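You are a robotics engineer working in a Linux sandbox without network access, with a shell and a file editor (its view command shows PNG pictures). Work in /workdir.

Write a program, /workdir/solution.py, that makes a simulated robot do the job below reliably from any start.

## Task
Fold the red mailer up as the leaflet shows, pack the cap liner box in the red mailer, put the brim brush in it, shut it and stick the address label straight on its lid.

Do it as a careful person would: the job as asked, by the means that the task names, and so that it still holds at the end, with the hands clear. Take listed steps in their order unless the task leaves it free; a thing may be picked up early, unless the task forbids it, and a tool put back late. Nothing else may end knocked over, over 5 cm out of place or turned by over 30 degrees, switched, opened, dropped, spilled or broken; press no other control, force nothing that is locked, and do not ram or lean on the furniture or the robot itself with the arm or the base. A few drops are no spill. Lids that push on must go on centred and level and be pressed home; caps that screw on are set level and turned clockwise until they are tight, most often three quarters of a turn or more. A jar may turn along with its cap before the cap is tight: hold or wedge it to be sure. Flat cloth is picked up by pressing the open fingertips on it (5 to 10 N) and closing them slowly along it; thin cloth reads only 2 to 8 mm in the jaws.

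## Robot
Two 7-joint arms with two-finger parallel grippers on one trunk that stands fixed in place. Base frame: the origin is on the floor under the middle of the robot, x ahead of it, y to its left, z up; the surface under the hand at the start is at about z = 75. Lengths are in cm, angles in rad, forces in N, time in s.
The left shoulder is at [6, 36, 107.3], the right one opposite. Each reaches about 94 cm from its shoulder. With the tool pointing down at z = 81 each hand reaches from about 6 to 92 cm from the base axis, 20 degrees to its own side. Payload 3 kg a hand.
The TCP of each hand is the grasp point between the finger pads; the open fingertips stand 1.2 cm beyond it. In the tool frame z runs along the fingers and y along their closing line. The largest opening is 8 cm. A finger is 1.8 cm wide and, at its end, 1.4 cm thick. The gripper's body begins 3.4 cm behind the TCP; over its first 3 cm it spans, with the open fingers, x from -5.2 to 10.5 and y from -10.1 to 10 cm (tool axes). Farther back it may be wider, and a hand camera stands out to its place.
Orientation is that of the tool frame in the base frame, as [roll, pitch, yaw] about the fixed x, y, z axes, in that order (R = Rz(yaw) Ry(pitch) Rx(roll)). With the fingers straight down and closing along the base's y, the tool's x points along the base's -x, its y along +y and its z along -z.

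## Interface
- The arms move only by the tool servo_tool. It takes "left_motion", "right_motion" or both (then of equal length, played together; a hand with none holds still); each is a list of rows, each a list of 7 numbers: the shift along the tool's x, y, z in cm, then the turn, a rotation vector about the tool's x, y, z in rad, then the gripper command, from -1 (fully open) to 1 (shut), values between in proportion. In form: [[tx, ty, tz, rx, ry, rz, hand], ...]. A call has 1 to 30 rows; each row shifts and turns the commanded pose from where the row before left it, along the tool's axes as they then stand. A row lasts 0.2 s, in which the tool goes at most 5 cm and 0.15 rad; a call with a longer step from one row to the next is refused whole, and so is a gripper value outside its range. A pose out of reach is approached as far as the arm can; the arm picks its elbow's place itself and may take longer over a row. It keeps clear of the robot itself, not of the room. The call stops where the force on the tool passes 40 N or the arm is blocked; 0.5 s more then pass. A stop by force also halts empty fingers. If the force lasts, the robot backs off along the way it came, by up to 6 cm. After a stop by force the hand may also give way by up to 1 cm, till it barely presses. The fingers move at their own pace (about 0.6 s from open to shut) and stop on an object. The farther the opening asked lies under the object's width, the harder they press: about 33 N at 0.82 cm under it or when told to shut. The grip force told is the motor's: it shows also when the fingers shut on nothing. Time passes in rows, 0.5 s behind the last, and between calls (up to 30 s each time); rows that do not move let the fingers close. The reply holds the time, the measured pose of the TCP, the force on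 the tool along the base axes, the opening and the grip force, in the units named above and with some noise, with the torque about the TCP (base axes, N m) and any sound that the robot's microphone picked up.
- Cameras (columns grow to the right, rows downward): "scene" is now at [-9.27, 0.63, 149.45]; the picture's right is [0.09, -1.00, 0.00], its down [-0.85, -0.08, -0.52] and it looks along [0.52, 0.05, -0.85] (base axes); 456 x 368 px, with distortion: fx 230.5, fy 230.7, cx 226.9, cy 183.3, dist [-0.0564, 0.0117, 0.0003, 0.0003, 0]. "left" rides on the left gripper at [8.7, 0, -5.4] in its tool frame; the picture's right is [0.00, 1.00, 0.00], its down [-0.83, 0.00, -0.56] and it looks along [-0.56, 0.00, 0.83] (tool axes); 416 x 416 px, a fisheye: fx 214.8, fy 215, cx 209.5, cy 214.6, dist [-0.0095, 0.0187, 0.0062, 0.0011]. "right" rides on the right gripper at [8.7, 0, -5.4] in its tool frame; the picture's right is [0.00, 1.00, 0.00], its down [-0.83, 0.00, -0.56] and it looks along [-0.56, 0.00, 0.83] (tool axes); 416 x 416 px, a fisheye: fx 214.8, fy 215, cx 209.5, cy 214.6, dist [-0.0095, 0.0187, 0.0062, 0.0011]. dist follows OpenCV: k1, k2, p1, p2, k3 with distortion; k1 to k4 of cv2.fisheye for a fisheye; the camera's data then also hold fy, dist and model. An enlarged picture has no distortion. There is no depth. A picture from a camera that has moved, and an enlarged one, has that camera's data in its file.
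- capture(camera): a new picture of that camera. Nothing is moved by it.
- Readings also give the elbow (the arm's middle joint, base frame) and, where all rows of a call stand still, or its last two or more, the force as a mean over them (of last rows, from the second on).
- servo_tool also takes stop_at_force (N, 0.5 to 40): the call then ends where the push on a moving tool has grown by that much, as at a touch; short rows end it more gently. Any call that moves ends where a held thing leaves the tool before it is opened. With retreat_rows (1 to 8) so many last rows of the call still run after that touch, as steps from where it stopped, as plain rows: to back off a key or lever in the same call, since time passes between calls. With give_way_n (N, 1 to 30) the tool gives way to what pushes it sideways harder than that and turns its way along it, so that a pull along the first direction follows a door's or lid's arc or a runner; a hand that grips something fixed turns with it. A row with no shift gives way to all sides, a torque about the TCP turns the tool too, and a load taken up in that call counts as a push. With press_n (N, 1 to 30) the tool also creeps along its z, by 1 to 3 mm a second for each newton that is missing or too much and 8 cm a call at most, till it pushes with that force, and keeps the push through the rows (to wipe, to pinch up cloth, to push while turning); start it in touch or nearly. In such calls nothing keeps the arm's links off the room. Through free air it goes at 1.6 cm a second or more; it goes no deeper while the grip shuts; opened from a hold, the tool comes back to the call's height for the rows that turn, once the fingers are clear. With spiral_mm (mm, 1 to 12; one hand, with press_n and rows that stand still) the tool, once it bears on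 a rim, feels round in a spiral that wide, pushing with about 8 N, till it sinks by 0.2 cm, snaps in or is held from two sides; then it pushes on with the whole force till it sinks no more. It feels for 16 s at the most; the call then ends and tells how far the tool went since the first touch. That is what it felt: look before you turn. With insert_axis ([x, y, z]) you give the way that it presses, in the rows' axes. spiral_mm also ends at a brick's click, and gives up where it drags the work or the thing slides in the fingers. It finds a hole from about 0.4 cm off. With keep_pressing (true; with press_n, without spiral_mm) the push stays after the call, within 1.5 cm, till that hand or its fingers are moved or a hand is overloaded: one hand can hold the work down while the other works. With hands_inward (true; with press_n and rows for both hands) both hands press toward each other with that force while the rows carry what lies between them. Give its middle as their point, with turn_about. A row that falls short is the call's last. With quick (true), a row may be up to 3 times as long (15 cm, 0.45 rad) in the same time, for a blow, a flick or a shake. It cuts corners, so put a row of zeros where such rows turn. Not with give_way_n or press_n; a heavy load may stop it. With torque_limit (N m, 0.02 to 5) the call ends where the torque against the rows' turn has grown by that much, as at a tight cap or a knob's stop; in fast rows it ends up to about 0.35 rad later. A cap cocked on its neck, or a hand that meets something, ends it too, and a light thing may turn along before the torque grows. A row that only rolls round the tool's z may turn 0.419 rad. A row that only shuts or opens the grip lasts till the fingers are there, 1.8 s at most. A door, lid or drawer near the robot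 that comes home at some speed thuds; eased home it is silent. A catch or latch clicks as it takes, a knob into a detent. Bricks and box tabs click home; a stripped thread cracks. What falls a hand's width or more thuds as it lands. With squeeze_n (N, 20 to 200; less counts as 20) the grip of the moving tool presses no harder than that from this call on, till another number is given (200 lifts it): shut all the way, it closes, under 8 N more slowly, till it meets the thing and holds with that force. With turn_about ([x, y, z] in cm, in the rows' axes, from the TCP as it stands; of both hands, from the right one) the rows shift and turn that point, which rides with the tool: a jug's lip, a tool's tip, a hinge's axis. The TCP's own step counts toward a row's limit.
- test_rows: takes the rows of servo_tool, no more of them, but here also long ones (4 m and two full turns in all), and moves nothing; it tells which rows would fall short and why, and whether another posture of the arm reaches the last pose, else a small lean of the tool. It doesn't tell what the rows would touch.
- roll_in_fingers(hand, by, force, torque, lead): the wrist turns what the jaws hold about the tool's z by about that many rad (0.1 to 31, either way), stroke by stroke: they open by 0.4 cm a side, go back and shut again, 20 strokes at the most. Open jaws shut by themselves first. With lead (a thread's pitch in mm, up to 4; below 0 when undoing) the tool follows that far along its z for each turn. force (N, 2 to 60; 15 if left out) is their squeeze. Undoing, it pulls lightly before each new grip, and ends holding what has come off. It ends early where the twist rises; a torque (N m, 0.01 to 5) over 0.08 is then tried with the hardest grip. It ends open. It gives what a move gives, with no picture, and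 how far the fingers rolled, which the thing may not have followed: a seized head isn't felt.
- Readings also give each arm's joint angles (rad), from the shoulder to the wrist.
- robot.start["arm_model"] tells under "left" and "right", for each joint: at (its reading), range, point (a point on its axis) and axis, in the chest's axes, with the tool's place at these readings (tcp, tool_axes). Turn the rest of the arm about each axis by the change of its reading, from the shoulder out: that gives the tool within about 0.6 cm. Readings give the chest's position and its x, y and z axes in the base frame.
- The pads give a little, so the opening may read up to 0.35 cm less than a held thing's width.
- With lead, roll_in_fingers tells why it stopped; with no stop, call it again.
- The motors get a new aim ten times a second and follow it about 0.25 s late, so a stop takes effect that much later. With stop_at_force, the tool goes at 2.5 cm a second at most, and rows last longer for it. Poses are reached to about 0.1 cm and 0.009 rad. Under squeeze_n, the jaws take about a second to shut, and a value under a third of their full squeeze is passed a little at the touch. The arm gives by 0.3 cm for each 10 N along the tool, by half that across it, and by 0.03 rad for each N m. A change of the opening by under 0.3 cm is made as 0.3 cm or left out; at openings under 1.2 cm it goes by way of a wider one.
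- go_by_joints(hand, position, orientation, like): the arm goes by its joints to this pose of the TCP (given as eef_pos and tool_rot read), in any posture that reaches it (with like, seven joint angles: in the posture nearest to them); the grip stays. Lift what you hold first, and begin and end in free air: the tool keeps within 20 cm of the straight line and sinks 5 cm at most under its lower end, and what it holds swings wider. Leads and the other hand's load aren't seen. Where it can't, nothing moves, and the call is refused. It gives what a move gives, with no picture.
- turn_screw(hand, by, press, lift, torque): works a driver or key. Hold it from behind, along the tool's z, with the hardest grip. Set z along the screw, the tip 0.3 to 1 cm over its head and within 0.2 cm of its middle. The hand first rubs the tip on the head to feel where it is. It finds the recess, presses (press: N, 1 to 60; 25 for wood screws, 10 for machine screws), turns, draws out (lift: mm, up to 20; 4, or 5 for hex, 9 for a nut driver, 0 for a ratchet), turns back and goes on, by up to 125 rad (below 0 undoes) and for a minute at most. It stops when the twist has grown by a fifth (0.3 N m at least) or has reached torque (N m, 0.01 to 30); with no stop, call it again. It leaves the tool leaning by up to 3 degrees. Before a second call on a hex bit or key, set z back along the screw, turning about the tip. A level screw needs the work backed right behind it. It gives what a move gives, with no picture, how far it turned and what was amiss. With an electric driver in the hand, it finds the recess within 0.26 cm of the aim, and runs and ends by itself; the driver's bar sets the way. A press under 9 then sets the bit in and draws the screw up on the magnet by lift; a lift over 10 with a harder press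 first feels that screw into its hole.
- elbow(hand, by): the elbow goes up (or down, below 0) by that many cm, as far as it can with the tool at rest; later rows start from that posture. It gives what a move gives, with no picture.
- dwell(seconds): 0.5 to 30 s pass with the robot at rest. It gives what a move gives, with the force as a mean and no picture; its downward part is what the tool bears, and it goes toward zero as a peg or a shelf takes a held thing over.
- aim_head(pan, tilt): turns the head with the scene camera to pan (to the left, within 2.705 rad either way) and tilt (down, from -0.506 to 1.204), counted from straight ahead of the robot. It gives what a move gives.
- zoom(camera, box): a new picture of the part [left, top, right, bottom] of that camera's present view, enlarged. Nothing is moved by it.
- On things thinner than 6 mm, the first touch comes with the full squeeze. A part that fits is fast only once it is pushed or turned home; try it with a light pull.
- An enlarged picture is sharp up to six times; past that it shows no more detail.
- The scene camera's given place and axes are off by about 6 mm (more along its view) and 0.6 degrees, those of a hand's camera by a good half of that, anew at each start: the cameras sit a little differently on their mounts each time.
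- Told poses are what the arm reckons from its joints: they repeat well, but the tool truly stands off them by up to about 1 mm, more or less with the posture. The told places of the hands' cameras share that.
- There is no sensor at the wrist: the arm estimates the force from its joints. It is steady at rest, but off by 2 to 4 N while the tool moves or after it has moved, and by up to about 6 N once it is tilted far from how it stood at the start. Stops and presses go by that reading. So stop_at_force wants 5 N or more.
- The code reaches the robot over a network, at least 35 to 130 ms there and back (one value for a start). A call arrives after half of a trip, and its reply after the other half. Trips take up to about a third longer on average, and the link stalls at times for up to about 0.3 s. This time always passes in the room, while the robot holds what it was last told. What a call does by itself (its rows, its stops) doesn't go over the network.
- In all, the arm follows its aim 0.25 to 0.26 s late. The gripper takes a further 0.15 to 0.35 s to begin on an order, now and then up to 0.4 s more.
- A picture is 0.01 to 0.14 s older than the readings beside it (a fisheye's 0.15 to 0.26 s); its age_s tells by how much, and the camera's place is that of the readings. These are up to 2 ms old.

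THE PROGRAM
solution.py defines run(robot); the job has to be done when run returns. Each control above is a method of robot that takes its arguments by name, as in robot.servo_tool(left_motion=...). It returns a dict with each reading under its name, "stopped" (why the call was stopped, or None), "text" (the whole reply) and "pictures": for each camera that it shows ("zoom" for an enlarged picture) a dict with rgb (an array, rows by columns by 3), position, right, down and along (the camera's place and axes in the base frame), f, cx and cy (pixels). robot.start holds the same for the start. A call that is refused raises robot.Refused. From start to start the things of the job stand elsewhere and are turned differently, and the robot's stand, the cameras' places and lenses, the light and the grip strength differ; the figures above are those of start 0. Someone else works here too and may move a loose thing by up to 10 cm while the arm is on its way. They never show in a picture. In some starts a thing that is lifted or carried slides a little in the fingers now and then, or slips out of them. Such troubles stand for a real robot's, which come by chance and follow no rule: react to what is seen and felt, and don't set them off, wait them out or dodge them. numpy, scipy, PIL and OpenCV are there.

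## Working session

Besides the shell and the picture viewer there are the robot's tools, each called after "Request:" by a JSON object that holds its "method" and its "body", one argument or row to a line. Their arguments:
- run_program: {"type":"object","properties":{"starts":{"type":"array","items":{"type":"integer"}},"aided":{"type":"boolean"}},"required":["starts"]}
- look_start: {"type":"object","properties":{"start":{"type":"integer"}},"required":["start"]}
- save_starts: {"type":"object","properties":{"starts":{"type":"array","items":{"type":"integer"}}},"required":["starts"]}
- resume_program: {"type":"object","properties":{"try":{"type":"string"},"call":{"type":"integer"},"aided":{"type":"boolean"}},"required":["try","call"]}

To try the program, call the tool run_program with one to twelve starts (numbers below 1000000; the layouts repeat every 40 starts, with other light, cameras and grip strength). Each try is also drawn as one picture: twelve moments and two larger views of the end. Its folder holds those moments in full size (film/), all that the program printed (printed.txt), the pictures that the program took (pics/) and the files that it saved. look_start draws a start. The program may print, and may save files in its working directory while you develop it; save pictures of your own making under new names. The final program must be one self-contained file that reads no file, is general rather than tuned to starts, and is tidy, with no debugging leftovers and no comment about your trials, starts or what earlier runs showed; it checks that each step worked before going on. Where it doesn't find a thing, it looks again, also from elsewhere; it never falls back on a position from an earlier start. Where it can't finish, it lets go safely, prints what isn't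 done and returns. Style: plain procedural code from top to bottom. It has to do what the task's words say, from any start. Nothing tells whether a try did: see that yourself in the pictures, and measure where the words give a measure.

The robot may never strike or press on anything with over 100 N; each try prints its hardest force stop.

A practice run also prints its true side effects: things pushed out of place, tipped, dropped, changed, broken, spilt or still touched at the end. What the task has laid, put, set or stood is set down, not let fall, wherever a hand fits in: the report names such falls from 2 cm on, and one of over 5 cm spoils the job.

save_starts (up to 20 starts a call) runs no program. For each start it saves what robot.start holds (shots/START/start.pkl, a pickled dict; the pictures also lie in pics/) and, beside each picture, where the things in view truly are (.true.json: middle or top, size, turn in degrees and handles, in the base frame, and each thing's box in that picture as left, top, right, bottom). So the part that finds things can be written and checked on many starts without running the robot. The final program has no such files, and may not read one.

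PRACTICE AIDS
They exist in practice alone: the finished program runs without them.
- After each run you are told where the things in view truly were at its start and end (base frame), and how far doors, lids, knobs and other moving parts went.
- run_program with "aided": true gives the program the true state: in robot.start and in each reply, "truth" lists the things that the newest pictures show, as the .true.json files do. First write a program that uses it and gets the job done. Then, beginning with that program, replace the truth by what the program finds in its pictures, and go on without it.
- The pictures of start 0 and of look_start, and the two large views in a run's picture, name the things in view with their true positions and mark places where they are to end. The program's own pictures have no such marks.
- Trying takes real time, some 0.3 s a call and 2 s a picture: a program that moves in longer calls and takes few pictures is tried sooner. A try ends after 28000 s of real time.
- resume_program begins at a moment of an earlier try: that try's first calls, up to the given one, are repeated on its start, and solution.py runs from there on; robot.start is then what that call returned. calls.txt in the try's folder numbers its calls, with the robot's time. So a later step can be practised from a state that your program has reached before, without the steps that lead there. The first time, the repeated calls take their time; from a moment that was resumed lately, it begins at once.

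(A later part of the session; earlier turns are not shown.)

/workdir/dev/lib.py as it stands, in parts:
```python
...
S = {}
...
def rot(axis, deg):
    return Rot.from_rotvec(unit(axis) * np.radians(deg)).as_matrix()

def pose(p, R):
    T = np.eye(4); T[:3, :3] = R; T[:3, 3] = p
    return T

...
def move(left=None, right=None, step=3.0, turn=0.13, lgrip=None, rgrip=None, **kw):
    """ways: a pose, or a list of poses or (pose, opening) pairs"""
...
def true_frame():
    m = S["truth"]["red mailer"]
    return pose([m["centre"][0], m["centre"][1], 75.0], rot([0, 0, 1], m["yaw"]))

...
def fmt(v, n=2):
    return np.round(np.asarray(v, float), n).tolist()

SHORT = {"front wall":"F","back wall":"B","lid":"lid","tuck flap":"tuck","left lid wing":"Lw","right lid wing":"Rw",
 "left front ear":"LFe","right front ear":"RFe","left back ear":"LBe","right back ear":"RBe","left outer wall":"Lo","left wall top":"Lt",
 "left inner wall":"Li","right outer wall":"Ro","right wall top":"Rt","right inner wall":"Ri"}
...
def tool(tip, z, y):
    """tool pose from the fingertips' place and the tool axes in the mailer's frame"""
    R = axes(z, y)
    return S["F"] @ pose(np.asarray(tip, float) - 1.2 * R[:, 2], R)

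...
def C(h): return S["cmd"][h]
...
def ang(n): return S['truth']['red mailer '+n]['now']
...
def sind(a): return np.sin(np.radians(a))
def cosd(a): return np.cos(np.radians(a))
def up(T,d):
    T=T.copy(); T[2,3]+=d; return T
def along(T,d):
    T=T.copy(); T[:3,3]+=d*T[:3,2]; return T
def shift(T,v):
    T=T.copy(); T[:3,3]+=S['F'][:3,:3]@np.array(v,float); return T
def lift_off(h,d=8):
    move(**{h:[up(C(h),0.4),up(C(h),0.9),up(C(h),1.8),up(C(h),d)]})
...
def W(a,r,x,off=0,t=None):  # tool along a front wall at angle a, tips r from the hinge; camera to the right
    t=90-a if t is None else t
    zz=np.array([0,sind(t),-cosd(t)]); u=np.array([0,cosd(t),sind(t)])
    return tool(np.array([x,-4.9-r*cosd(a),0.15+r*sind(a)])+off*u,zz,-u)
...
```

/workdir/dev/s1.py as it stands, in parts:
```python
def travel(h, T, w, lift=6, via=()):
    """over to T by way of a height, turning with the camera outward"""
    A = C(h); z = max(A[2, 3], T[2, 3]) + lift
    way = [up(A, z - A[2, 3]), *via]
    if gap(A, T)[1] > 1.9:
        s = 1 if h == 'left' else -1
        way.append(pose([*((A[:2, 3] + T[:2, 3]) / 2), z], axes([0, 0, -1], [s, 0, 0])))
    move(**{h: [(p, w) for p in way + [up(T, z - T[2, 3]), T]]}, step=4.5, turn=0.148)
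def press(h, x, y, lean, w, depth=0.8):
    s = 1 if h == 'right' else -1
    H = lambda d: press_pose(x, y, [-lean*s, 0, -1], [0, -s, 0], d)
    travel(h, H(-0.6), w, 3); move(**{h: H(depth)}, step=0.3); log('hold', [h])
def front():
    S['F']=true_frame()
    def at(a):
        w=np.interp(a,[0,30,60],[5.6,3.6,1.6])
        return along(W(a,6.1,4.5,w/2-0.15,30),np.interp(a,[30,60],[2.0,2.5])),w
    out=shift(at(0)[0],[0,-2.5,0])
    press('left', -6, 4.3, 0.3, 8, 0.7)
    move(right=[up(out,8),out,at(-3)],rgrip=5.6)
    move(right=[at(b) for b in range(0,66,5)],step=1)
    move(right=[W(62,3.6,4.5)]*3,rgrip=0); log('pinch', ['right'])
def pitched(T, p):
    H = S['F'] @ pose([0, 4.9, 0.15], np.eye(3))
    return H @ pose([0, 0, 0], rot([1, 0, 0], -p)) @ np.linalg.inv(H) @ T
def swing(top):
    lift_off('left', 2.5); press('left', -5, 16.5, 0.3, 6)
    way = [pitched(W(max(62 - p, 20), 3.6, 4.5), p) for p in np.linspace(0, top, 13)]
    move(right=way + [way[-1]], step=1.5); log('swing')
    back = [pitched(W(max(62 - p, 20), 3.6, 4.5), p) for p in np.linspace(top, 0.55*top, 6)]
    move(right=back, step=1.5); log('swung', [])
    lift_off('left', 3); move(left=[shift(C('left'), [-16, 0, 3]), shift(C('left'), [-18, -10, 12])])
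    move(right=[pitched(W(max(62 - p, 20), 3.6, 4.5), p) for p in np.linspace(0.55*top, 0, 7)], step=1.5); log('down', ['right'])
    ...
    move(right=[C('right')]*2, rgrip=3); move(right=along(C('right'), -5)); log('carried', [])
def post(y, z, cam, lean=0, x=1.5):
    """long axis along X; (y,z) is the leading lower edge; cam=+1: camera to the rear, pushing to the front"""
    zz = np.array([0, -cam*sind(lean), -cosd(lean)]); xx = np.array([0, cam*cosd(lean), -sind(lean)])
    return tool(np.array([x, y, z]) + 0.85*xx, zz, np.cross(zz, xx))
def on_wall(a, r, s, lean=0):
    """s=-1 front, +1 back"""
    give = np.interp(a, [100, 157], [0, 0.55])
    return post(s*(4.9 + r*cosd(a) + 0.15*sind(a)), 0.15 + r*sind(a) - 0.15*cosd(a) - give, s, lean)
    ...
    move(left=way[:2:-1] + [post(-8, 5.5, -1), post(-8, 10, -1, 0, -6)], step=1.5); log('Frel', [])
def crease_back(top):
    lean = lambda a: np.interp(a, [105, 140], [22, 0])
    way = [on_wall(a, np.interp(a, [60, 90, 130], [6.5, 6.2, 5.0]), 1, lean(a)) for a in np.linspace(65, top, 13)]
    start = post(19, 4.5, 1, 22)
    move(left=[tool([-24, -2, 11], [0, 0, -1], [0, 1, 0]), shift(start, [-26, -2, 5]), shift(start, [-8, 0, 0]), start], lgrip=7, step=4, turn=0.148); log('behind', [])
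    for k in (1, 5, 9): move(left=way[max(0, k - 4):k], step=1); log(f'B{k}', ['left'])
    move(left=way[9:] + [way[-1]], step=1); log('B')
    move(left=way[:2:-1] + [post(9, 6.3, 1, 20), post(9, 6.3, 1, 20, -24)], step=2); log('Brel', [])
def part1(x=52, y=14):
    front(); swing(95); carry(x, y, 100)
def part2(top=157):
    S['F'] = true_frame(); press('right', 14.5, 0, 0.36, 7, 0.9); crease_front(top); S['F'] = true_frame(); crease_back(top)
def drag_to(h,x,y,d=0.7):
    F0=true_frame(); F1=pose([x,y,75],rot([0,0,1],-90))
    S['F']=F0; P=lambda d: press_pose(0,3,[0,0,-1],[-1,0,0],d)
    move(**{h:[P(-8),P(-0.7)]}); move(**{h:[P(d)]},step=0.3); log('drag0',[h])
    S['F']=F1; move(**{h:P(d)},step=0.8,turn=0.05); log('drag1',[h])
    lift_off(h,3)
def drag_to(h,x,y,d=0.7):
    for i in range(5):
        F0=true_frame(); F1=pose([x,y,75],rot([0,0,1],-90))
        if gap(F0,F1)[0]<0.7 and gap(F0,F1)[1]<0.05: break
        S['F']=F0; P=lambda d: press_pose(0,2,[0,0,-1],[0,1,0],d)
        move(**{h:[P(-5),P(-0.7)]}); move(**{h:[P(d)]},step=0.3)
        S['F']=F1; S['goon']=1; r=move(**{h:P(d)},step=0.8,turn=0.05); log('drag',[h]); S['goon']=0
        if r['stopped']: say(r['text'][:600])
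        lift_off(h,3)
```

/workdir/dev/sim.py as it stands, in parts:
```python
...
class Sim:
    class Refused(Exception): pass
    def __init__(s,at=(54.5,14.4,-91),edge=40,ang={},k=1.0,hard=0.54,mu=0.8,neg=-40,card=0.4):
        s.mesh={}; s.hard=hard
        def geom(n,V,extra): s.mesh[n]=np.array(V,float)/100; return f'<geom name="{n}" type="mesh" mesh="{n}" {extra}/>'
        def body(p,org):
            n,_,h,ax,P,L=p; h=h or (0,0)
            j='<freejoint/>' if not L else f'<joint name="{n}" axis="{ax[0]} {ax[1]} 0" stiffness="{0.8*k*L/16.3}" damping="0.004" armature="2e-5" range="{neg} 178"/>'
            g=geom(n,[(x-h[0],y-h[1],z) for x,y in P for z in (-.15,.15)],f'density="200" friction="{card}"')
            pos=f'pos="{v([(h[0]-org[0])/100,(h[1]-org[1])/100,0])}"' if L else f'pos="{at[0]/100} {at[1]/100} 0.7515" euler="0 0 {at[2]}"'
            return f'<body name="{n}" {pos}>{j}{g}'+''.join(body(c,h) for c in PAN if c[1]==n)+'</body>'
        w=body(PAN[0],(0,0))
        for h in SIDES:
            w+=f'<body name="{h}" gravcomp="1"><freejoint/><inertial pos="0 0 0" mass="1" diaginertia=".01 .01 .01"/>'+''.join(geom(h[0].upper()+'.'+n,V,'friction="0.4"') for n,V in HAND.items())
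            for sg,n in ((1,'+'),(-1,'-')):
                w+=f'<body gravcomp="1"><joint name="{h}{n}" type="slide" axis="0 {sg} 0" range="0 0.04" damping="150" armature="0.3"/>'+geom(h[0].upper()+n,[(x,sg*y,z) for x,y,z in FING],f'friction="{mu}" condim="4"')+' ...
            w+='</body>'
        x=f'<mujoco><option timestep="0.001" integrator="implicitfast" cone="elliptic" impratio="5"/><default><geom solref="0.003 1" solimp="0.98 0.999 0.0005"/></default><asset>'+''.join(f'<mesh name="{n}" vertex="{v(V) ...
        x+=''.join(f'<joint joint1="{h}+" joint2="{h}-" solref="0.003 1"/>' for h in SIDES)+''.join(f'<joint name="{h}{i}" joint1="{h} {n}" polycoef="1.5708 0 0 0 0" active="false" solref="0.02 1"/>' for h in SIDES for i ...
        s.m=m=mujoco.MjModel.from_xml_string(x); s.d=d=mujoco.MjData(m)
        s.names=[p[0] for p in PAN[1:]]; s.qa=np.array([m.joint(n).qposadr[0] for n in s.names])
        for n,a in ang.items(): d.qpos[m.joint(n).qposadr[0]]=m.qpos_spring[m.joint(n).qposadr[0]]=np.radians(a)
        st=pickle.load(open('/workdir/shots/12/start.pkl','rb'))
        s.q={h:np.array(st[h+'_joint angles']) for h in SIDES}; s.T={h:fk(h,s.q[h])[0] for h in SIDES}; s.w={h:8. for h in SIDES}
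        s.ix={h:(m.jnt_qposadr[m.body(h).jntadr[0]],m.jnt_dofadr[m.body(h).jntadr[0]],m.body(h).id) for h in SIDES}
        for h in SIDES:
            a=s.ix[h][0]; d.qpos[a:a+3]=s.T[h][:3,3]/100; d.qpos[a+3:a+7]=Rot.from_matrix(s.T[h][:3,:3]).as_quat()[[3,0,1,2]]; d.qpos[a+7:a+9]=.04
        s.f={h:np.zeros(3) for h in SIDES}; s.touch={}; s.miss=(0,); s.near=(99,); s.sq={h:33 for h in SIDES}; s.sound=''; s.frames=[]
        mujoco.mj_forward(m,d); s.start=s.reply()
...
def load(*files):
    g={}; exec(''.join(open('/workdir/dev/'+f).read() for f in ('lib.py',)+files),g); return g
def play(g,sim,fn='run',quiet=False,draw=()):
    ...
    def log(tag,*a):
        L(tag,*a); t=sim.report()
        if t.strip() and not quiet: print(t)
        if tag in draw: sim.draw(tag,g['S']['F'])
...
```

```bash
cd /workdir/dev; sed -i 's/k=1.0,hard=0.54,mu=0.8,neg=-40/k=0.5,hard=0.54,mu=0.6,neg=-15/' sim.py; python3 - <<'EOF'
s=open('s1.py').read()
a=s.index('def swing'); b=s.index('def post')
s=s[:a]+'''def lean(T, t):
    """turned about the closing axis through the fingertips, wrist going toward the camera's side"""
    return T @ pose([0, 0, 1.2], rot([0, 1, 0], -t)) @ pose([0, 0, -1.2], np.eye(3))
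def swing(top):
    lift_off('left', 2.5); press('left', -10, 16.2, 0.36, 1.5, 0.65)
    P = lambda p: pitched(W(max(62 - p, 20), 3.6, 5.5), p)
    way = [P(p) for p in np.linspace(0, top, 13)]
    move(right=way + [way[-1]], step=1.5); log('swing')
    move(right=[P(p) for p in np.linspace(top, 0.55*top, 6)], step=1.5); log('swung', [])
    lift_off('left', 3); move(left=[shift(C('left'), [-5, 0, 16]), tool([-17, 18, 24], [0, 0, -1], [0, 1, 0])], step=4)
    move(right=[P(p) for p in np.linspace(0.55*top, 0, 7)], step=1.5); log('down', ['right'])
    move(right=[W(b, 3.6, 5.5) for b in [*np.linspace(62, 105, 6), *np.linspace(105, 62, 6)]], step=1.5)
    move(right=[C('right')]*2, rgrip=3); move(right=along(C('right'), -5)); log('let go', [])
'''+s[b:]
s=s.replace("at(a):\n        w=np.interp(a,[0,30,60],[5.6,3.6,1.6])\n        return along(W(a,6.1,4.5","at(a):\n        w=np.interp(a,[0,30,60],[5.6,3.6,1.6])\n        return along(W(a,6.1,5.5").replace("W(62,3.6,4.5)]*3","W(62,3.6,5.5)]*3")
s=s.replace("[100, 157], [0, 0.55]","[100, 140], [0, 0.15]")
a=s.index('def crease_back'); b=s.index('def drag_to')
s=s[:a]+'''def crease_back(top):
    tilt = lambda a: np.interp(a, [100, 135], [22, 0])
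    way = [on_wall(a, np.interp(a, [60, 90, 130], [6.0, 5.8, 5.0]), 1, tilt(a)) for a in np.linspace(70, top, 10)]
    start = post(20, 5, 1, 22)
    move(left=[shift(start, [-8, 0, 15]), shift(start, [0, 0, 5]), start], lgrip=7, step=4, turn=0.148); log('behind', [])
    for k in (1, 4): move(left=way[max(0, k - 3):k], step=1); log(f'B{k}', ['left'])
    move(left=way[4:] + [way[-1]], step=1); log('B')
    move(left=way[:1:-1] + [post(10, 6, 1, 20), post(12, 23, 1, 5, -4)], step=2); log('Brel', [])
    move(left=tool([-16, 5, 24], [0, 0, -1], [0, 1, 0]), step=4)
def grab_front(h, a):
    s = 1 if h == 'right' else -1
    def P(a, r):
        t = 90 - a; T = tool([3.5*s, -4.9 - r*cosd(a), 0.15 + r*sind(a)], [0, sind(t), -cosd(t)], [0, -s*cosd(t), -s*sind(t)])
        return lean(T, 25)
    travel(h, P(a, 8), 3.5, 3); move(**{h: P(a, 4.1)}); move(**{h: [(C(h), 0)]*3})
    move(**{h: [P(b, 4.1) for b in np.linspace(a, 90, 5)] + [up(P(90, 4.1), -0.2)]}, step=1); log('grab', [h])
def slant(s, tip, t, az):
    """tool leaning out to side s by t, turned toward the front by az, camera on the low side"""
    d = np.array([s*cosd(az), -sind(az), 0])
    return tool(tip, -d*sind(t) - [0, 0, cosd(t)], [d[1], -d[0], 0])
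def ears(h, top=120):
    s = 1 if h == 'right' else -1
    def at(a, e, r=3.3, gapn=1.45):   # e=+1 back ear, -1 front ear
        g = np.interp(a, [0, 90], [gapn, 0.9])
        return [s*(8 + r*cosd(a) + g*sind(a)), e*(4.9 + (0.5 if e > 0 else 0) - r*sind(a) + g*cosd(a)), 3.9]
    way = [slant(s, at(a, 1, np.interp(a, [0, 60], [3.7, 3.2])), 42, np.interp(a, [0, 90], [0, 40])) for a in np.linspace(-15, top, 10)]
    travel(h, shift(way[0], [3*s, 0, 0]), 0, 4)
    move(**{h: way}, step=1); log('back ear', [h])
    move(**{h: [way[-2], way[-3], shift(way[-4], [4*s, 0, 1])]}, step=1.5); log('rel', [])
    way = [slant(s, at(a, -1), 35, np.interp(a, [0, 90], [20, 45])) for a in np.linspace(-15, top, 10)]
    move(**{h: [shift(way[0], [4*s, 0, 1])] + way}, step=1.5); log('front ear', [h])
    move(**{h: [way[-2], way[-3], shift(way[-4], [4*s, 0, 1])]}, step=1.5); log('rel', [])
def roller(s, x, z, y=-1.5, w=8):
    """upright, closing along X, camera to the front; x: the inner finger's pad"""
    return tool([s*(x + w/2), y, z], [0, 0, -1], [-1, 0, 0]), w
def roll(h):
    s = 1 if h == 'right' else -1; P = lambda x, z, y=-2.2: roller(s, x + 1.35, z, y)
    travel(h, P(22.5, 0.6)[0], 8, 4); move(**{h: [P(22.2, -0.05), P(21.0, -0.05)]}, step=0.5); log('touch', [h])
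    move(**{h: [P(20.95, 1), P(20.6, 2.8), P(19.6, 5.2), P(17.2, 8.0)]}, step=0.7); log('lift', [h])
    move(**{h: [P(14.5, 9.3), P(11, 9.3, -1.5), P(7, 9.6, -1)]}, step=1); log('up', [h])
    move(**{h: [roller(s, 5.5, 9.2, -0.5), roller(s, 4.6, 7, 0)]}, step=1); log('over', [h])
def tuck_in(h):
    s = 1 if h == 'right' else -1
    move(**{h: [roller(s, 4.6, 5, 0), roller(s, 5, 3.6, 0, 7)]}, step=0.7); log('down', [h])
    move(**{h: [roller(s, 6, 2.9, 0, 4.2), roller(s, 7, 2.6, 0, 2)]}, step=0.3); log('close', [h])
    move(**{h: [roller(s, 7.5, 2.6, 0, 0.95)]*3}, step=0.3); log('shut', [h])
def part1():
    front(); swing(92)
def part2(top=141):
    S['F'] = true_frame(); press('right', 14.5, 0, 0.36, 7, 0.75); crease_back(top); lift_off('right', 3)
def part3(h='left'):
    o = 'right' if h == 'left' else 'left'
    S['F'] = true_frame(); grab_front(o, ang('front wall')); S['F'] = true_frame(); ears(h); roll(h); tuck_in(h)
'''+s[b:]
open('s1.py','w').write(s)
EOF
cat > t1.py <<'EOF'
from sim import *
g=load('s1.py'); globals().update(g)
try: play(g,Sim(at=(47.5,14,-90)),lambda:(part1(),part2(),part3()),draw=('back ear','front ear','lift','up','over','down'))
except Halt: pass
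EOF
cat > ts <<'EOF'
python3 ${1:-t1.py} | sed 's/R+:R[it]=[0-9]* //g; s/R-:R[it]=[0-9]*//g; s/ t=[0-9.]*//; s/ w[0-9.]* @/ @/' | grep -v '^ *$'
EOF
chmod +x ts; ./ts
```

```text
[hold] L tip[-6.01, 4.3, 0.55] f[2.9, -0.0, 25.2] @[47.5, 14.0, 75.2] -90 t0 
      L+:B=13 L-:base=13
[pinch] R tip[5.48, -6.57, 3.38] f[-1.1, 3.3, 3.1] @[47.5, 14.0, 75.2] -90 t0 F=61
      L+:B=14 L-:base=14 R+:F=39 R-:F=39
[hold] L tip[-10.06, 16.2, 0.59] f[0.7, 0.2, 23.6] @[47.2, 14.0, 75.4] -90 t3 F=59 B=3
      L+:B=12 L+:Lw=15 L-:base=12 L-:Lw=18 R+:F=52 R-:F=50
[swing] L tip[-10.1, 16.24, 0.57] f[-1.3, 3.9, 15.3] w1.51 R tip[5.55, 6.52, 13.36] f[3.2, -3.5, 2.7] @[53.6, 14.0, 81.4] -89 t84 F=28 B=71 lid=13 Lo=-2
      L+:Lw=32 L-:Lw=35 L.body:Lo=1 L.body:Lt=1 R+:F=60 R-:F=58
[swung] @[50.0, 14.2, 80.5] -91 t39 F=32 B=19 lid=20 Lo=-1 Ro=-1
      L+:Lw=22 L-:Lw=29 L.body:Lo=3 R+:F=76 R-:F=75
[down] R tip[5.5, -6.6, 3.37] f[0.1, -2.0, 1.6] @[46.4, 14.6, 76.2] -89 t11 F=51 B=30 lid=3 Lo=-1 Ro=1
      L+:Lw=14 L-:Lw=11 R+:F=75 R-:F=80
[let go] @[46.6, 14.5, 76.6] -90 t17 F=50 B=30 lid=3
      R+:F=65 R-:F=67 R.body:F=28
[hold] R tip[14.55, -0.0, 0.58] f[-2.2, -0.1, 26.3] @[46.8, 14.5, 75.2] -88 t0 F=50 B=31 lid=3 Rt=-1 Ri=1
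      R+:Ro=2 
[behind] @[46.8, 14.5, 75.2] -88 t0 F=50 B=18 lid=-6 tuck=-2 Rt=-1 Ri=1
      L-:tuck=1 
[B1] L tip[1.5, 7.86, 5.36] f[-0.0, -0.0, 0.3] @[46.8, 14.5, 75.2] -87 t0 F=50 B=24 lid=-2 tuck=-1 Rt=-1 Ri=1
      L-:lid=1 L-:tuck=1 L.cam:tuck=1 
[B4] L tip[1.5, 5.47, 5.56] f[0.0, -0.1, 0.2] @[46.8, 14.5, 75.2] -87 t0 F=50 B=27 lid=1 Rt=-1 Ri=1
      L.cam:lid=0 L.cam:tuck=0 
[B] L tip[1.5, 1.96, 3.26] f[-0.0, -0.0, -0.0] w7.0 R tip[14.59, 0.0, 0.58] f[-0.2, -0.1, 26.7] @[46.8, 14.5, 75.2] -87 t0 F=50 B=31 lid=3 Rt=-1 Ri=1
      L.cam:lid=0 
[Brel] @[46.8, 14.5, 75.2] -87 t0 F=50 B=31 lid=3 Rt=-1 Ri=1
      L.cam:lid=0 L.cam:tuck=1 
[grab] R tip[3.52, -4.91, 4.18] f[0.0, -2.0, 6.3] @[46.8, 14.6, 75.2] -87 t0 F=89 B=31 lid=3
      R+:F=39 R-:F=39  MISSright19.0
[back ear] L tip[-7.24, 2.11, 4.09] f[-1.4, -1.4, 6.5] w-0.0 @[46.8, 14.5, 75.2] -87 t1 F=90 B=31 lid=3 Lo=1 Ro=-1
      L.body:F=10 L.body:LFe=7 R+:F=41 R-:F=42
[rel] @[46.8, 14.6, 75.3] -87 t2 F=88 B=31 lid=3
      L.body:F=22 L.body:LFe=7 R+:F=42 R-:F=40
[front ear] L tip[-7.6, -1.56, 4.05] f[-22.1, 4.0, 3.1] @[46.8, 14.0, 75.4] -86 t3 F=87 B=30 lid=3 LFe=122
      L+:LFe=2 L-:F=16 L-:LFe=11 R+:F=41 R-:F=39
[rel] @[46.8, 14.4, 75.4] -87 t3 F=87 B=30 lid=3 LFe=69
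      L-:F=14 L-:LFe=11 R+:F=42 R-:F=37
[touch] L tip[-26.41, -2.2, 0.0] f[-3.1, 0.2, 1.7] @[46.8, 14.3, 75.6] -87 t5 F=85 B=31 lid=3 LFe=69
      L+:table=6 L-:Li=4 L-:table=6 R+:F=45 R-:F=45
[lift] L tip[-22.55, -2.2, 8.0] f[-0.0, -0.0, 0.0] @[46.8, 14.4, 75.7] -87 t7 F=83 B=30 lid=3 LFe=69
      L-:Li=7 R+:F=50 R-:F=51
[up] L tip[-12.35, -1.0, 9.6] f[-0.0, -0.0, 0.0] @[46.8, 14.5, 75.8] -87 t7 F=83 B=30 lid=3 LFe=69 Lo=-1 Ro=1
      R+:F=45 R-:F=47 R.body:F=15
[over] L tip[-8.6, -0.0, 7.0] f[-0.0, -0.0, -0.0] @[46.8, 14.6, 75.9] -87 t7 F=83 B=30 lid=3 LFe=69 Lo=-1 Ro=1
      R+:F=49 R-:F=46 R.body:F=15
[down] L tip[-8.5, -0.0, 3.6] f[-0.0, -0.0, -0.0] @[46.8, 14.6, 76.0] -87 t7 F=83 B=30 lid=3 LFe=69 Lo=-1 Ro=1
      R+:F=43 R-:F=42 R.body:F=17
[close] L tip[-8.01, 0.0, 2.6] f[-0.6, 0.1, 0.1] @[46.8, 14.7, 76.0] -87 t7 F=83 B=30 lid=3 LFe=79 Lo=-1 Ro=2
      L+:LFe=1 R+:F=48 R-:F=45 R.body:F=12
[shut] L tip[-7.99, 0.0, 2.6] f[-0.8, 0.1, -0.0] @[46.8, 14.6, 76.0] -87 t7 F=83 B=30 lid=3 LFe=86 Lo=-1 Ro=2
      L+:LFe=2 R+:F=42 R-:F=41 R.body:F=11
```

```bash
cd /workdir/dev; sed -i 's|cone="elliptic" impratio="5"/>|cone="elliptic" impratio="10" noslip_iterations="2"><flag multiccd="enable"/></option>|; s|friction="{mu}" condim="4"'"'"')+|friction="{mu}" condim="4"'"'"')+f'"'"'<geom name="{h[0].upper()}{n}p" type="box" size=".0085 .002 .0085" pos="0 {sg*0.0019} .003" friction="1.2" condim="4"/>'"'"'+|' sim.py
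cat >> sim.py <<'EOF'
def clearance(s,h,T,w,skip=()):
    """smallest distance of hand h at pose T from panels, table and the other hand"""
    m,d=s.m,s.d; a=s.ix[h][0]; d.qpos[a:a+3]=T[:3,3]/100; d.qpos[a+3:a+7]=Rot.from_matrix(T[:3,:3]).as_quat()[[3,0,1,2]]; d.qpos[a+7:a+9]=w/200
    mujoco.mj_kinematics(m,d); H=h[0].upper(); best=(3,'','')
    for g in s.mesh:
        if g[0]==H:
            for o in list(s.mesh)+['table']:
                if o[0]!=H and (g[1:],o) not in skip:
                    best=min(best,(round(100*mujoco.mj_geomDistance(m,d,m.geom(g).id,m.geom(o).id,0.03,None),1),g,SHORT.get(o,o)))
    return best
EOF
cat > t3.py <<'EOF'
from sim import *
g=load('s1.py'); globals().update(g)
s=Sim(at=(47.5,14,-90),ang={'front wall':80,'back wall':82,'left front ear':75}); S['F']=pose([47.5,14,75],rot([0,0,1],-90))
T=lean(tool([3.5,-5.6,4.2],[0,sind(10),-cosd(10)],[0,-cosd(10),-sind(10)]),25); print(fmt(T[:3,0]),fmt(T[:3,2]),clearance(s,'right',T,0.3,[(f,'front wall') for f in '+-']))
qa=s.m.joint('left back ear').qposadr[0]
for w in (0,5):
  for a in (-10,20,45,70,95,130):
    s.d.qpos[qa]=np.radians(max(a,0)); r=np.interp(a,[0,60],[3.8,3.3]); gp=0.95; z=3.7
    tip=np.array([-(8+r*cosd(a)+gp*sind(a)),5.4-r*sind(a)+gp*cosd(a),z]); res=[]
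    for t in range(0,55,10):
        for az in range(-15,95,15):
            T=slant(-1,tip,t,az); T[:3,3]+=T[:3,1]*np.sign(T[:3,1]@(S['F'][:3,:3]@[-1,1,0]))*(w/2+0.7)
            res.append((clearance(s,'left',T,w,[(f,'left back ear') for f in '+-']),t,az))
    res.sort(key=lambda x:-x[0][0]); print(w,a,' '.join(f'{t}/{az}:{c[0]}' for c,t,az in res[:7]),res[0][0][1:])
EOF
python3 t3.py
```

```text
[0.07, -0.91, -0.42] [0.16, 0.42, -0.89] (1.3, 'R.body', 'F')
0 -10 40/-15:1.1 40/0:1.1 40/15:0.9 40/30:0.9 40/60:0.8 40/90:0.3 30/-15:0.1 ('L.cam', 'table')
0 20 30/75:1.6 30/60:1.3 40/0:1.1 40/15:1.1 40/90:1.1 40/30:1.0 40/75:1.0 ('L.body', 'Lw')
0 45 20/75:1.7 20/90:1.5 30/90:1.5 30/75:1.4 40/15:1.1 30/30:0.9 40/30:0.8 ('L.body', 'Lw')
0 70 10/90:1.9 20/75:1.9 10/75:1.3 30/90:1.2 30/75:1.1 20/90:0.9 30/60:0.6 ('L.body', 'Lw')
0 95 10/90:2.1 10/75:1.5 20/60:1.2 0/90:1.1 30/90:1.1 30/45:0.4 40/75:0.2 ('L+', 'LFe')
0 130 20/90:0.9 10/75:0.7 40/75:0.3 40/90:0.3 20/60:0.1 0/90:0.0 10/90:0.0 ('L.body', 'R.body')
5 -10 40/15:0.9 40/30:0.9 40/60:0.8 40/90:0.3 30/-15:0.0 40/-15:0.0 40/0:0.0 ('L.body', 'Lw')
5 20 30/90:1.5 30/45:1.1 40/0:1.1 40/15:1.1 40/90:1.1 40/75:1.0 40/-15:0.9 ('L.body', 'Lw')
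5 45 20/90:2.0 20/75:1.7 30/90:1.7 20/60:1.1 40/15:1.1 40/30:1.1 10/90:0.9 ('L.body', 'Lw')
5 70 20/60:1.5 40/30:0.8 0/90:0.7 30/60:0.7 40/15:0.6 30/30:0.5 20/45:0.4 ('L.body', 'Lw')
5 95 20/75:1.6 10/75:1.5 0/90:1.3 30/75:1.0 30/60:0.8 40/30:0.5 30/45:0.4 ('L-', 'LFe')
5 130 10/90:2.1 20/75:1.9 30/90:1.2 20/90:1.0 40/75:0.5 20/60:0.1 40/60:0.1 ('L-', 'B')
```

```bash
cd /workdir/dev; python3 - <<'EOF'
s=open('s1.py').read()
a=s.index('def slant'); b=s.index('def roller')
s=s[:a]+'''def finger(s, tip, t, az, w):
    """the inner finger's end at tip; tool leaning out to side s by t, turned toward the front by az, camera on the low side"""
    d = np.array([s*cosd(az), -sind(az), 0]); across = np.array([s*sind(az), cosd(az), 0])
    return tool(tip + across*(w/2 + 0.7), -d*sind(t) - [0, 0, cosd(t)], [d[1], -d[0], 0]), w
def ears(h, top=135, back=0.5, fr=0.0):
    s = 1 if h == 'right' else -1
    def at(a, e, r, z, off):   # e=+1 back ear, -1 front ear
        g = np.interp(a, [0, 90], [1.1, 1.25])
        return np.array([s*(8 + r*cosd(a) + g*sind(a)), e*(4.9 + off - r*sind(a) + g*cosd(a)), z])
    A = np.linspace(-12, top, 11); I = lambda a, v: np.interp(a, [-10, 20, 45, 70, 95, 130], v)
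    way = [finger(s, at(a, -1, 3.3, 3.2, fr), 5, 90, 4) for a in A]
    travel(h, shift(way[0][0], [2*s, 0, 0]), 4, 4)
    move(**{h: way}, step=1.2); log('front ear', [h])
    move(**{h: [way[-2], way[-3], way[-4], shift(way[-5][0], [3*s, 0, 1])]}, step=1.5); log('rel', [])
    way = [finger(s, at(a, 1, I(a, [3.9, 3.6, 3.3, 3.3, 3.3, 3.2]), I(a, [3.6, 3.6, 3.6, 3.4, 3.2, 3]), back), I(a, [40, 33, 24, 17, 12, 8]), I(a, [45, 55, 70, 78, 82, 88]), I(a, [2, 2, 3, 4, 4, 4])) for a in A]
    move(**{h: [(shift(way[0][0], [3.5*s, -4, 0.5]), 2), shift(way[0][0], [3.5*s, 0, 0])]}, step=2)
    move(**{h: way[:5]}, step=1.2); log('ear45', [h])
    move(**{h: way[5:]}, step=1.2); log('back ear', [h])
    move(**{h: [way[-2], way[-3], way[-4], shift(way[-5][0], [3*s, -1, 1])]}, step=1.5); log('rel', [])
'''+s[b:]
s=s.replace("np.linspace(62, 105, 6), *np.linspace(105, 62, 6)]], step=1.5)","np.linspace(62, 118, 6), *np.linspace(118, 70, 6)]], step=1.5)").replace("np.linspace(a, 90, 5)] + [up(P(90, 4.1), -0.2)]","np.linspace(a, 80, 3)] + [up(P(80, 4.1), -0.2)]")
s=s.replace("S['F'] = true_frame(); ears(h); roll(h); tuck_in(h)","S['F'] = true_frame(); ears(h, fr=0.5); roll(h); tuck_in(h)")
open('s1.py','w').write(s)
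EOF
sed -i "s/draw=(.*))/draw=('ear45','back ear','lift','up','over','down'))/" t1.py; ./ts
```

```text
[hold] L tip[-6.01, 4.3, 0.55] f[3.1, -0.0, 25.2] @[47.5, 14.0, 75.2] -90 t0 
      L+:B=13 L-:base=13
[pinch] R tip[5.5, -6.6, 3.39] f[-0.1, -0.7, 2.0] @[47.5, 14.0, 75.2] -90 t0 F=62
      L+:B=14 L-:base=14 R+:F=5 R+p:F=37 R-:F=5 R-p:F=35
[hold] L tip[-10.03, 16.2, 0.59] f[2.2, -0.1, 23.8] @[47.5, 14.1, 75.2] -90 t0 F=61
      L+:B=12 L+:Lw=11 L-:base=13 L-:Lw=13 R+:F=7 R+p:F=39 R-:F=9 R-p:F=37
[swing] L tip[-10.11, 16.25, 0.58] f[-1.4, 2.2, 23.6] w1.5 R tip[5.51, 6.53, 13.35] f[0.2, -2.2, 1.8] @[53.4, 14.1, 81.8] -89 t89 F=23 B=72 lid=17
      L+:Lw=23 L-:Lw=33 R+:F=8 R+p:F=50 R-:F=7 R-p:F=44
[swung] @[49.6, 14.3, 81.1] -90 t40 F=30 B=17 lid=23 Lw=-2 Lo=-1 Ro=-1
      L+:Lw=13 L-:Lw=18 R+:F=3 R+p:F=48 R-:F=4 R-p:F=44 R.body:F=45
[down] R tip[5.5, -6.59, 3.37] f[0.1, -0.2, 1.3] @[46.4, 14.2, 76.1] -90 t11 F=51 B=29 lid=5
      L+:Lw=9 L-:Lw=17 R+:F=5 R+p:F=42 R-:F=3 R-p:F=45 R.body:F=44
[let go] @[46.5, 14.2, 76.9] -91 t20 F=58 B=29 lid=4
      R+:F=5 R+p:F=40 R-:F=1 R-p:F=41 R.body:F=39
[hold] R tip[14.52, -0.0, 0.58] f[-2.3, -0.0, 26.4] @[46.3, 14.2, 75.2] -91 t0 F=58 B=29 lid=5 Rt=-1 Ri=1
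[behind] @[46.2, 14.2, 75.2] -91 t0 F=58 B=17 lid=-5 tuck=-2 Rt=-1 Ri=1
      L+:tuck=1 
[B1] L tip[1.49, 7.99, 5.5] f[-0.5, 5.0, 4.6] @[46.1, 14.1, 75.2] -91 t0 F=58 lid=44 tuck=57 Rt=-1 Ri=1
      L+:lid=2 L+:tuck=1 L.bracket:tuck=7 L.cam:tuck=6 
[B4] L tip[1.5, 5.65, 5.82] f[-0.1, 5.8, 8.8] @[46.1, 14.1, 75.2] -91 t0 F=58 lid=64 tuck=47 Rt=-1 Ri=1
      L.bracket:tuck=5 L.cam:lid=9 L.cam:tuck=7 
[B] L tip[1.49, 2.01, 3.53] f[-0.6, 1.7, 8.9] w7.0 R tip[14.6, -0.02, 0.58] f[0.5, -1.1, 26.9] @[46.2, 14.1, 75.2] -91 t0 F=58 lid=97 tuck=35 Rt=-2 Ri=2
      L.bracket:tuck=2 L.cam:lid=18 L.cam:tuck=4 
[Brel] @[46.2, 14.2, 75.2] -91 t0 F=58 B=14 lid=52 tuck=30 Rt=-1 Ri=1
      L.body:tuck=3 L.bracket:tuck=4 L.cam:lid=16 L.cam:tuck=4 
[grab] R tip[3.53, -5.65, 4.18] f[0.1, -1.1, 5.8] @[46.2, 14.2, 75.2] -91 t0 F=80 B=14 lid=52 tuck=30
      R+p:F=35  R-p:F=37
[front ear] L tip[-9.31, -2.14, 3.25] f[-3.0, 2.0, 2.2] @[46.1, 14.1, 75.2] -91 t0 F=80 B=14 lid=52 tuck=30 LFe=137
      L-:LFe=6 R+:F=9 R+p:F=36 R-:F=9 R-p:F=36
[rel] @[46.2, 14.2, 75.2] -91 t0 F=80 B=14 lid=52 tuck=30 LFe=79
      L-:LFe=5 R+:F=6 R+p:F=37 R-:F=6 R-p:F=34
[ear45] L tip[-13.23, 4.54, 3.59] f[-0.0, -0.0, 0.0] @[46.2, 14.2, 75.2] -91 t0 F=80 B=14 lid=52 tuck=30 LFe=79
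      R+:F=7 R+p:F=36 R-:F=3 R-p:F=35
[back ear] L tip[-9.32, 2.35, 3.0] f[0.0, 0.0, -0.0] @[46.2, 14.2, 75.2] -91 t0 F=80 B=14 lid=52 tuck=30 LFe=79
      R+:F=5 R+p:F=35 R-:F=4 R-p:F=34
[rel] @[46.2, 14.2, 75.2] -91 t0 F=80 B=14 lid=52 tuck=30 LFe=79
      R+p:F=36 R-:F=3 R-p:F=34
[touch] L tip[-26.4, -2.2, 0.0] f[-2.4, 0.1, 1.8] @[46.2, 14.1, 75.2] -91 t0 F=80 B=14 lid=52 tuck=30 LFe=79
      L+:table=2 L-:Li=3 L-:table=7 R+:F=9 R+p:F=36 R-:F=10 R-p:F=34
[lift] L tip[-22.55, -2.2, 8.0] f[-0.0, 0.0, 0.0] @[46.2, 14.2, 75.2] -91 t0 F=80 B=14 lid=52 tuck=30 LFe=79
      L+:table=0 L-:Li=2 R+:F=5 R+p:F=36 R-:F=6 R-p:F=35
[up] L tip[-12.35, -1.0, 9.6] f[-0.0, -0.0, 0.0] @[46.2, 14.2, 75.2] -91 t0 F=80 B=14 lid=52 tuck=30 LFe=79
      R+p:F=37 R-:F=4 R-p:F=35
[over] L tip[-8.6, -0.0, 7.0] f[-0.0, -0.0, -0.0] @[46.2, 14.2, 75.2] -91 t0 F=80 B=14 lid=52 tuck=30 LFe=79
      R+:F=7 R+p:F=35 R-:F=7 R-p:F=34
[down] L tip[-8.5, -0.0, 3.6] f[-0.0, 0.0, -0.0] @[46.2, 14.2, 75.2] -91 t0 F=80 B=14 lid=52 tuck=30 LFe=79
      R+p:F=35 R-p:F=34
[close] L tip[-8.0, -0.0, 2.6] f[0.0, 0.0, -0.0] @[46.2, 14.2, 75.2] -91 t0 F=80 B=14 lid=52 tuck=30 LFe=79
      R+p:F=37 R-p:F=35
[shut] L tip[-7.98, 0.0, 2.61] f[-0.4, 0.2, 0.2] @[46.2, 14.2, 75.2] -91 t0 F=80 B=14 lid=52 tuck=30 LFe=86
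      L+:LFe=2 L+p:LFe=1 R+p:F=35 R-:F=5 R-p:F=34
```

```bash
cd /workdir/dev; python3 - <<'EOF'
s=open('s1.py').read()
s=s.replace("[P(22.2, -0.05), P(21.0, -0.05)]","[P(22.2, -0.05), P(20.85, -0.05)]").replace("[P(20.95, 1), P(20.6, 2.8), P(19.6, 5.2), P(17.2, 8.0)]","[P(20.7, 1), P(20.1, 2.8), P(18.8, 5.0), P(16.5, 7.2)]").replace("[P(14.5, 9.3), P(11, 9.3, -1.5), P(7, 9.6, -1)]","[P(14, 8.0), P(10.5, 8.6, -1.5), P(7, 9.4, -1)]")
open('s1.py','w').write(s)
EOF
cat > t1.py <<'EOF'
from sim import *
g=load('s1.py'); globals().update(g)
try: play(g,Sim(at=(47.5,14,-90),ang={'front wall':70,'back wall':50}),lambda:(move(left=tool([-17, 18, 27], [0, 0, -1], [0, 1, 0])),part2(),part3()),draw=('ear45','lift','up','over','down','close'))
except Halt: pass
EOF
sed -i 's/| grep/| sed "s,R[+-]p*:F=[0-9]*,,g" | grep/' ts; ./ts
```

```text
[hold] R tip[14.52, -0.0, 0.58] f[-3.3, -0.0, 27.5] @[47.5, 14.0, 75.2] -90 t0 F=70 B=48 lid=-1 Ri=1
[behind] @[47.5, 13.9, 75.2] -90 t0 F=70 B=48 lid=-1 Ri=1
  stopped: force
[STOP] L tip[1.5, 8.42, 6.5] f[-0.1, 20.0, 37.1] w6.99 R tip[14.61, -0.04, 0.58] f[0.7, -1.9, 27.1] @[47.3, 13.9, 75.2] -89 t0 F=70 B=62 lid=33 tuck=-41 Rt=-1 Ri=1
      L+:lid=22 L-:lid=8 L.body:tuck=7 L.wrist:tuck=24 
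```

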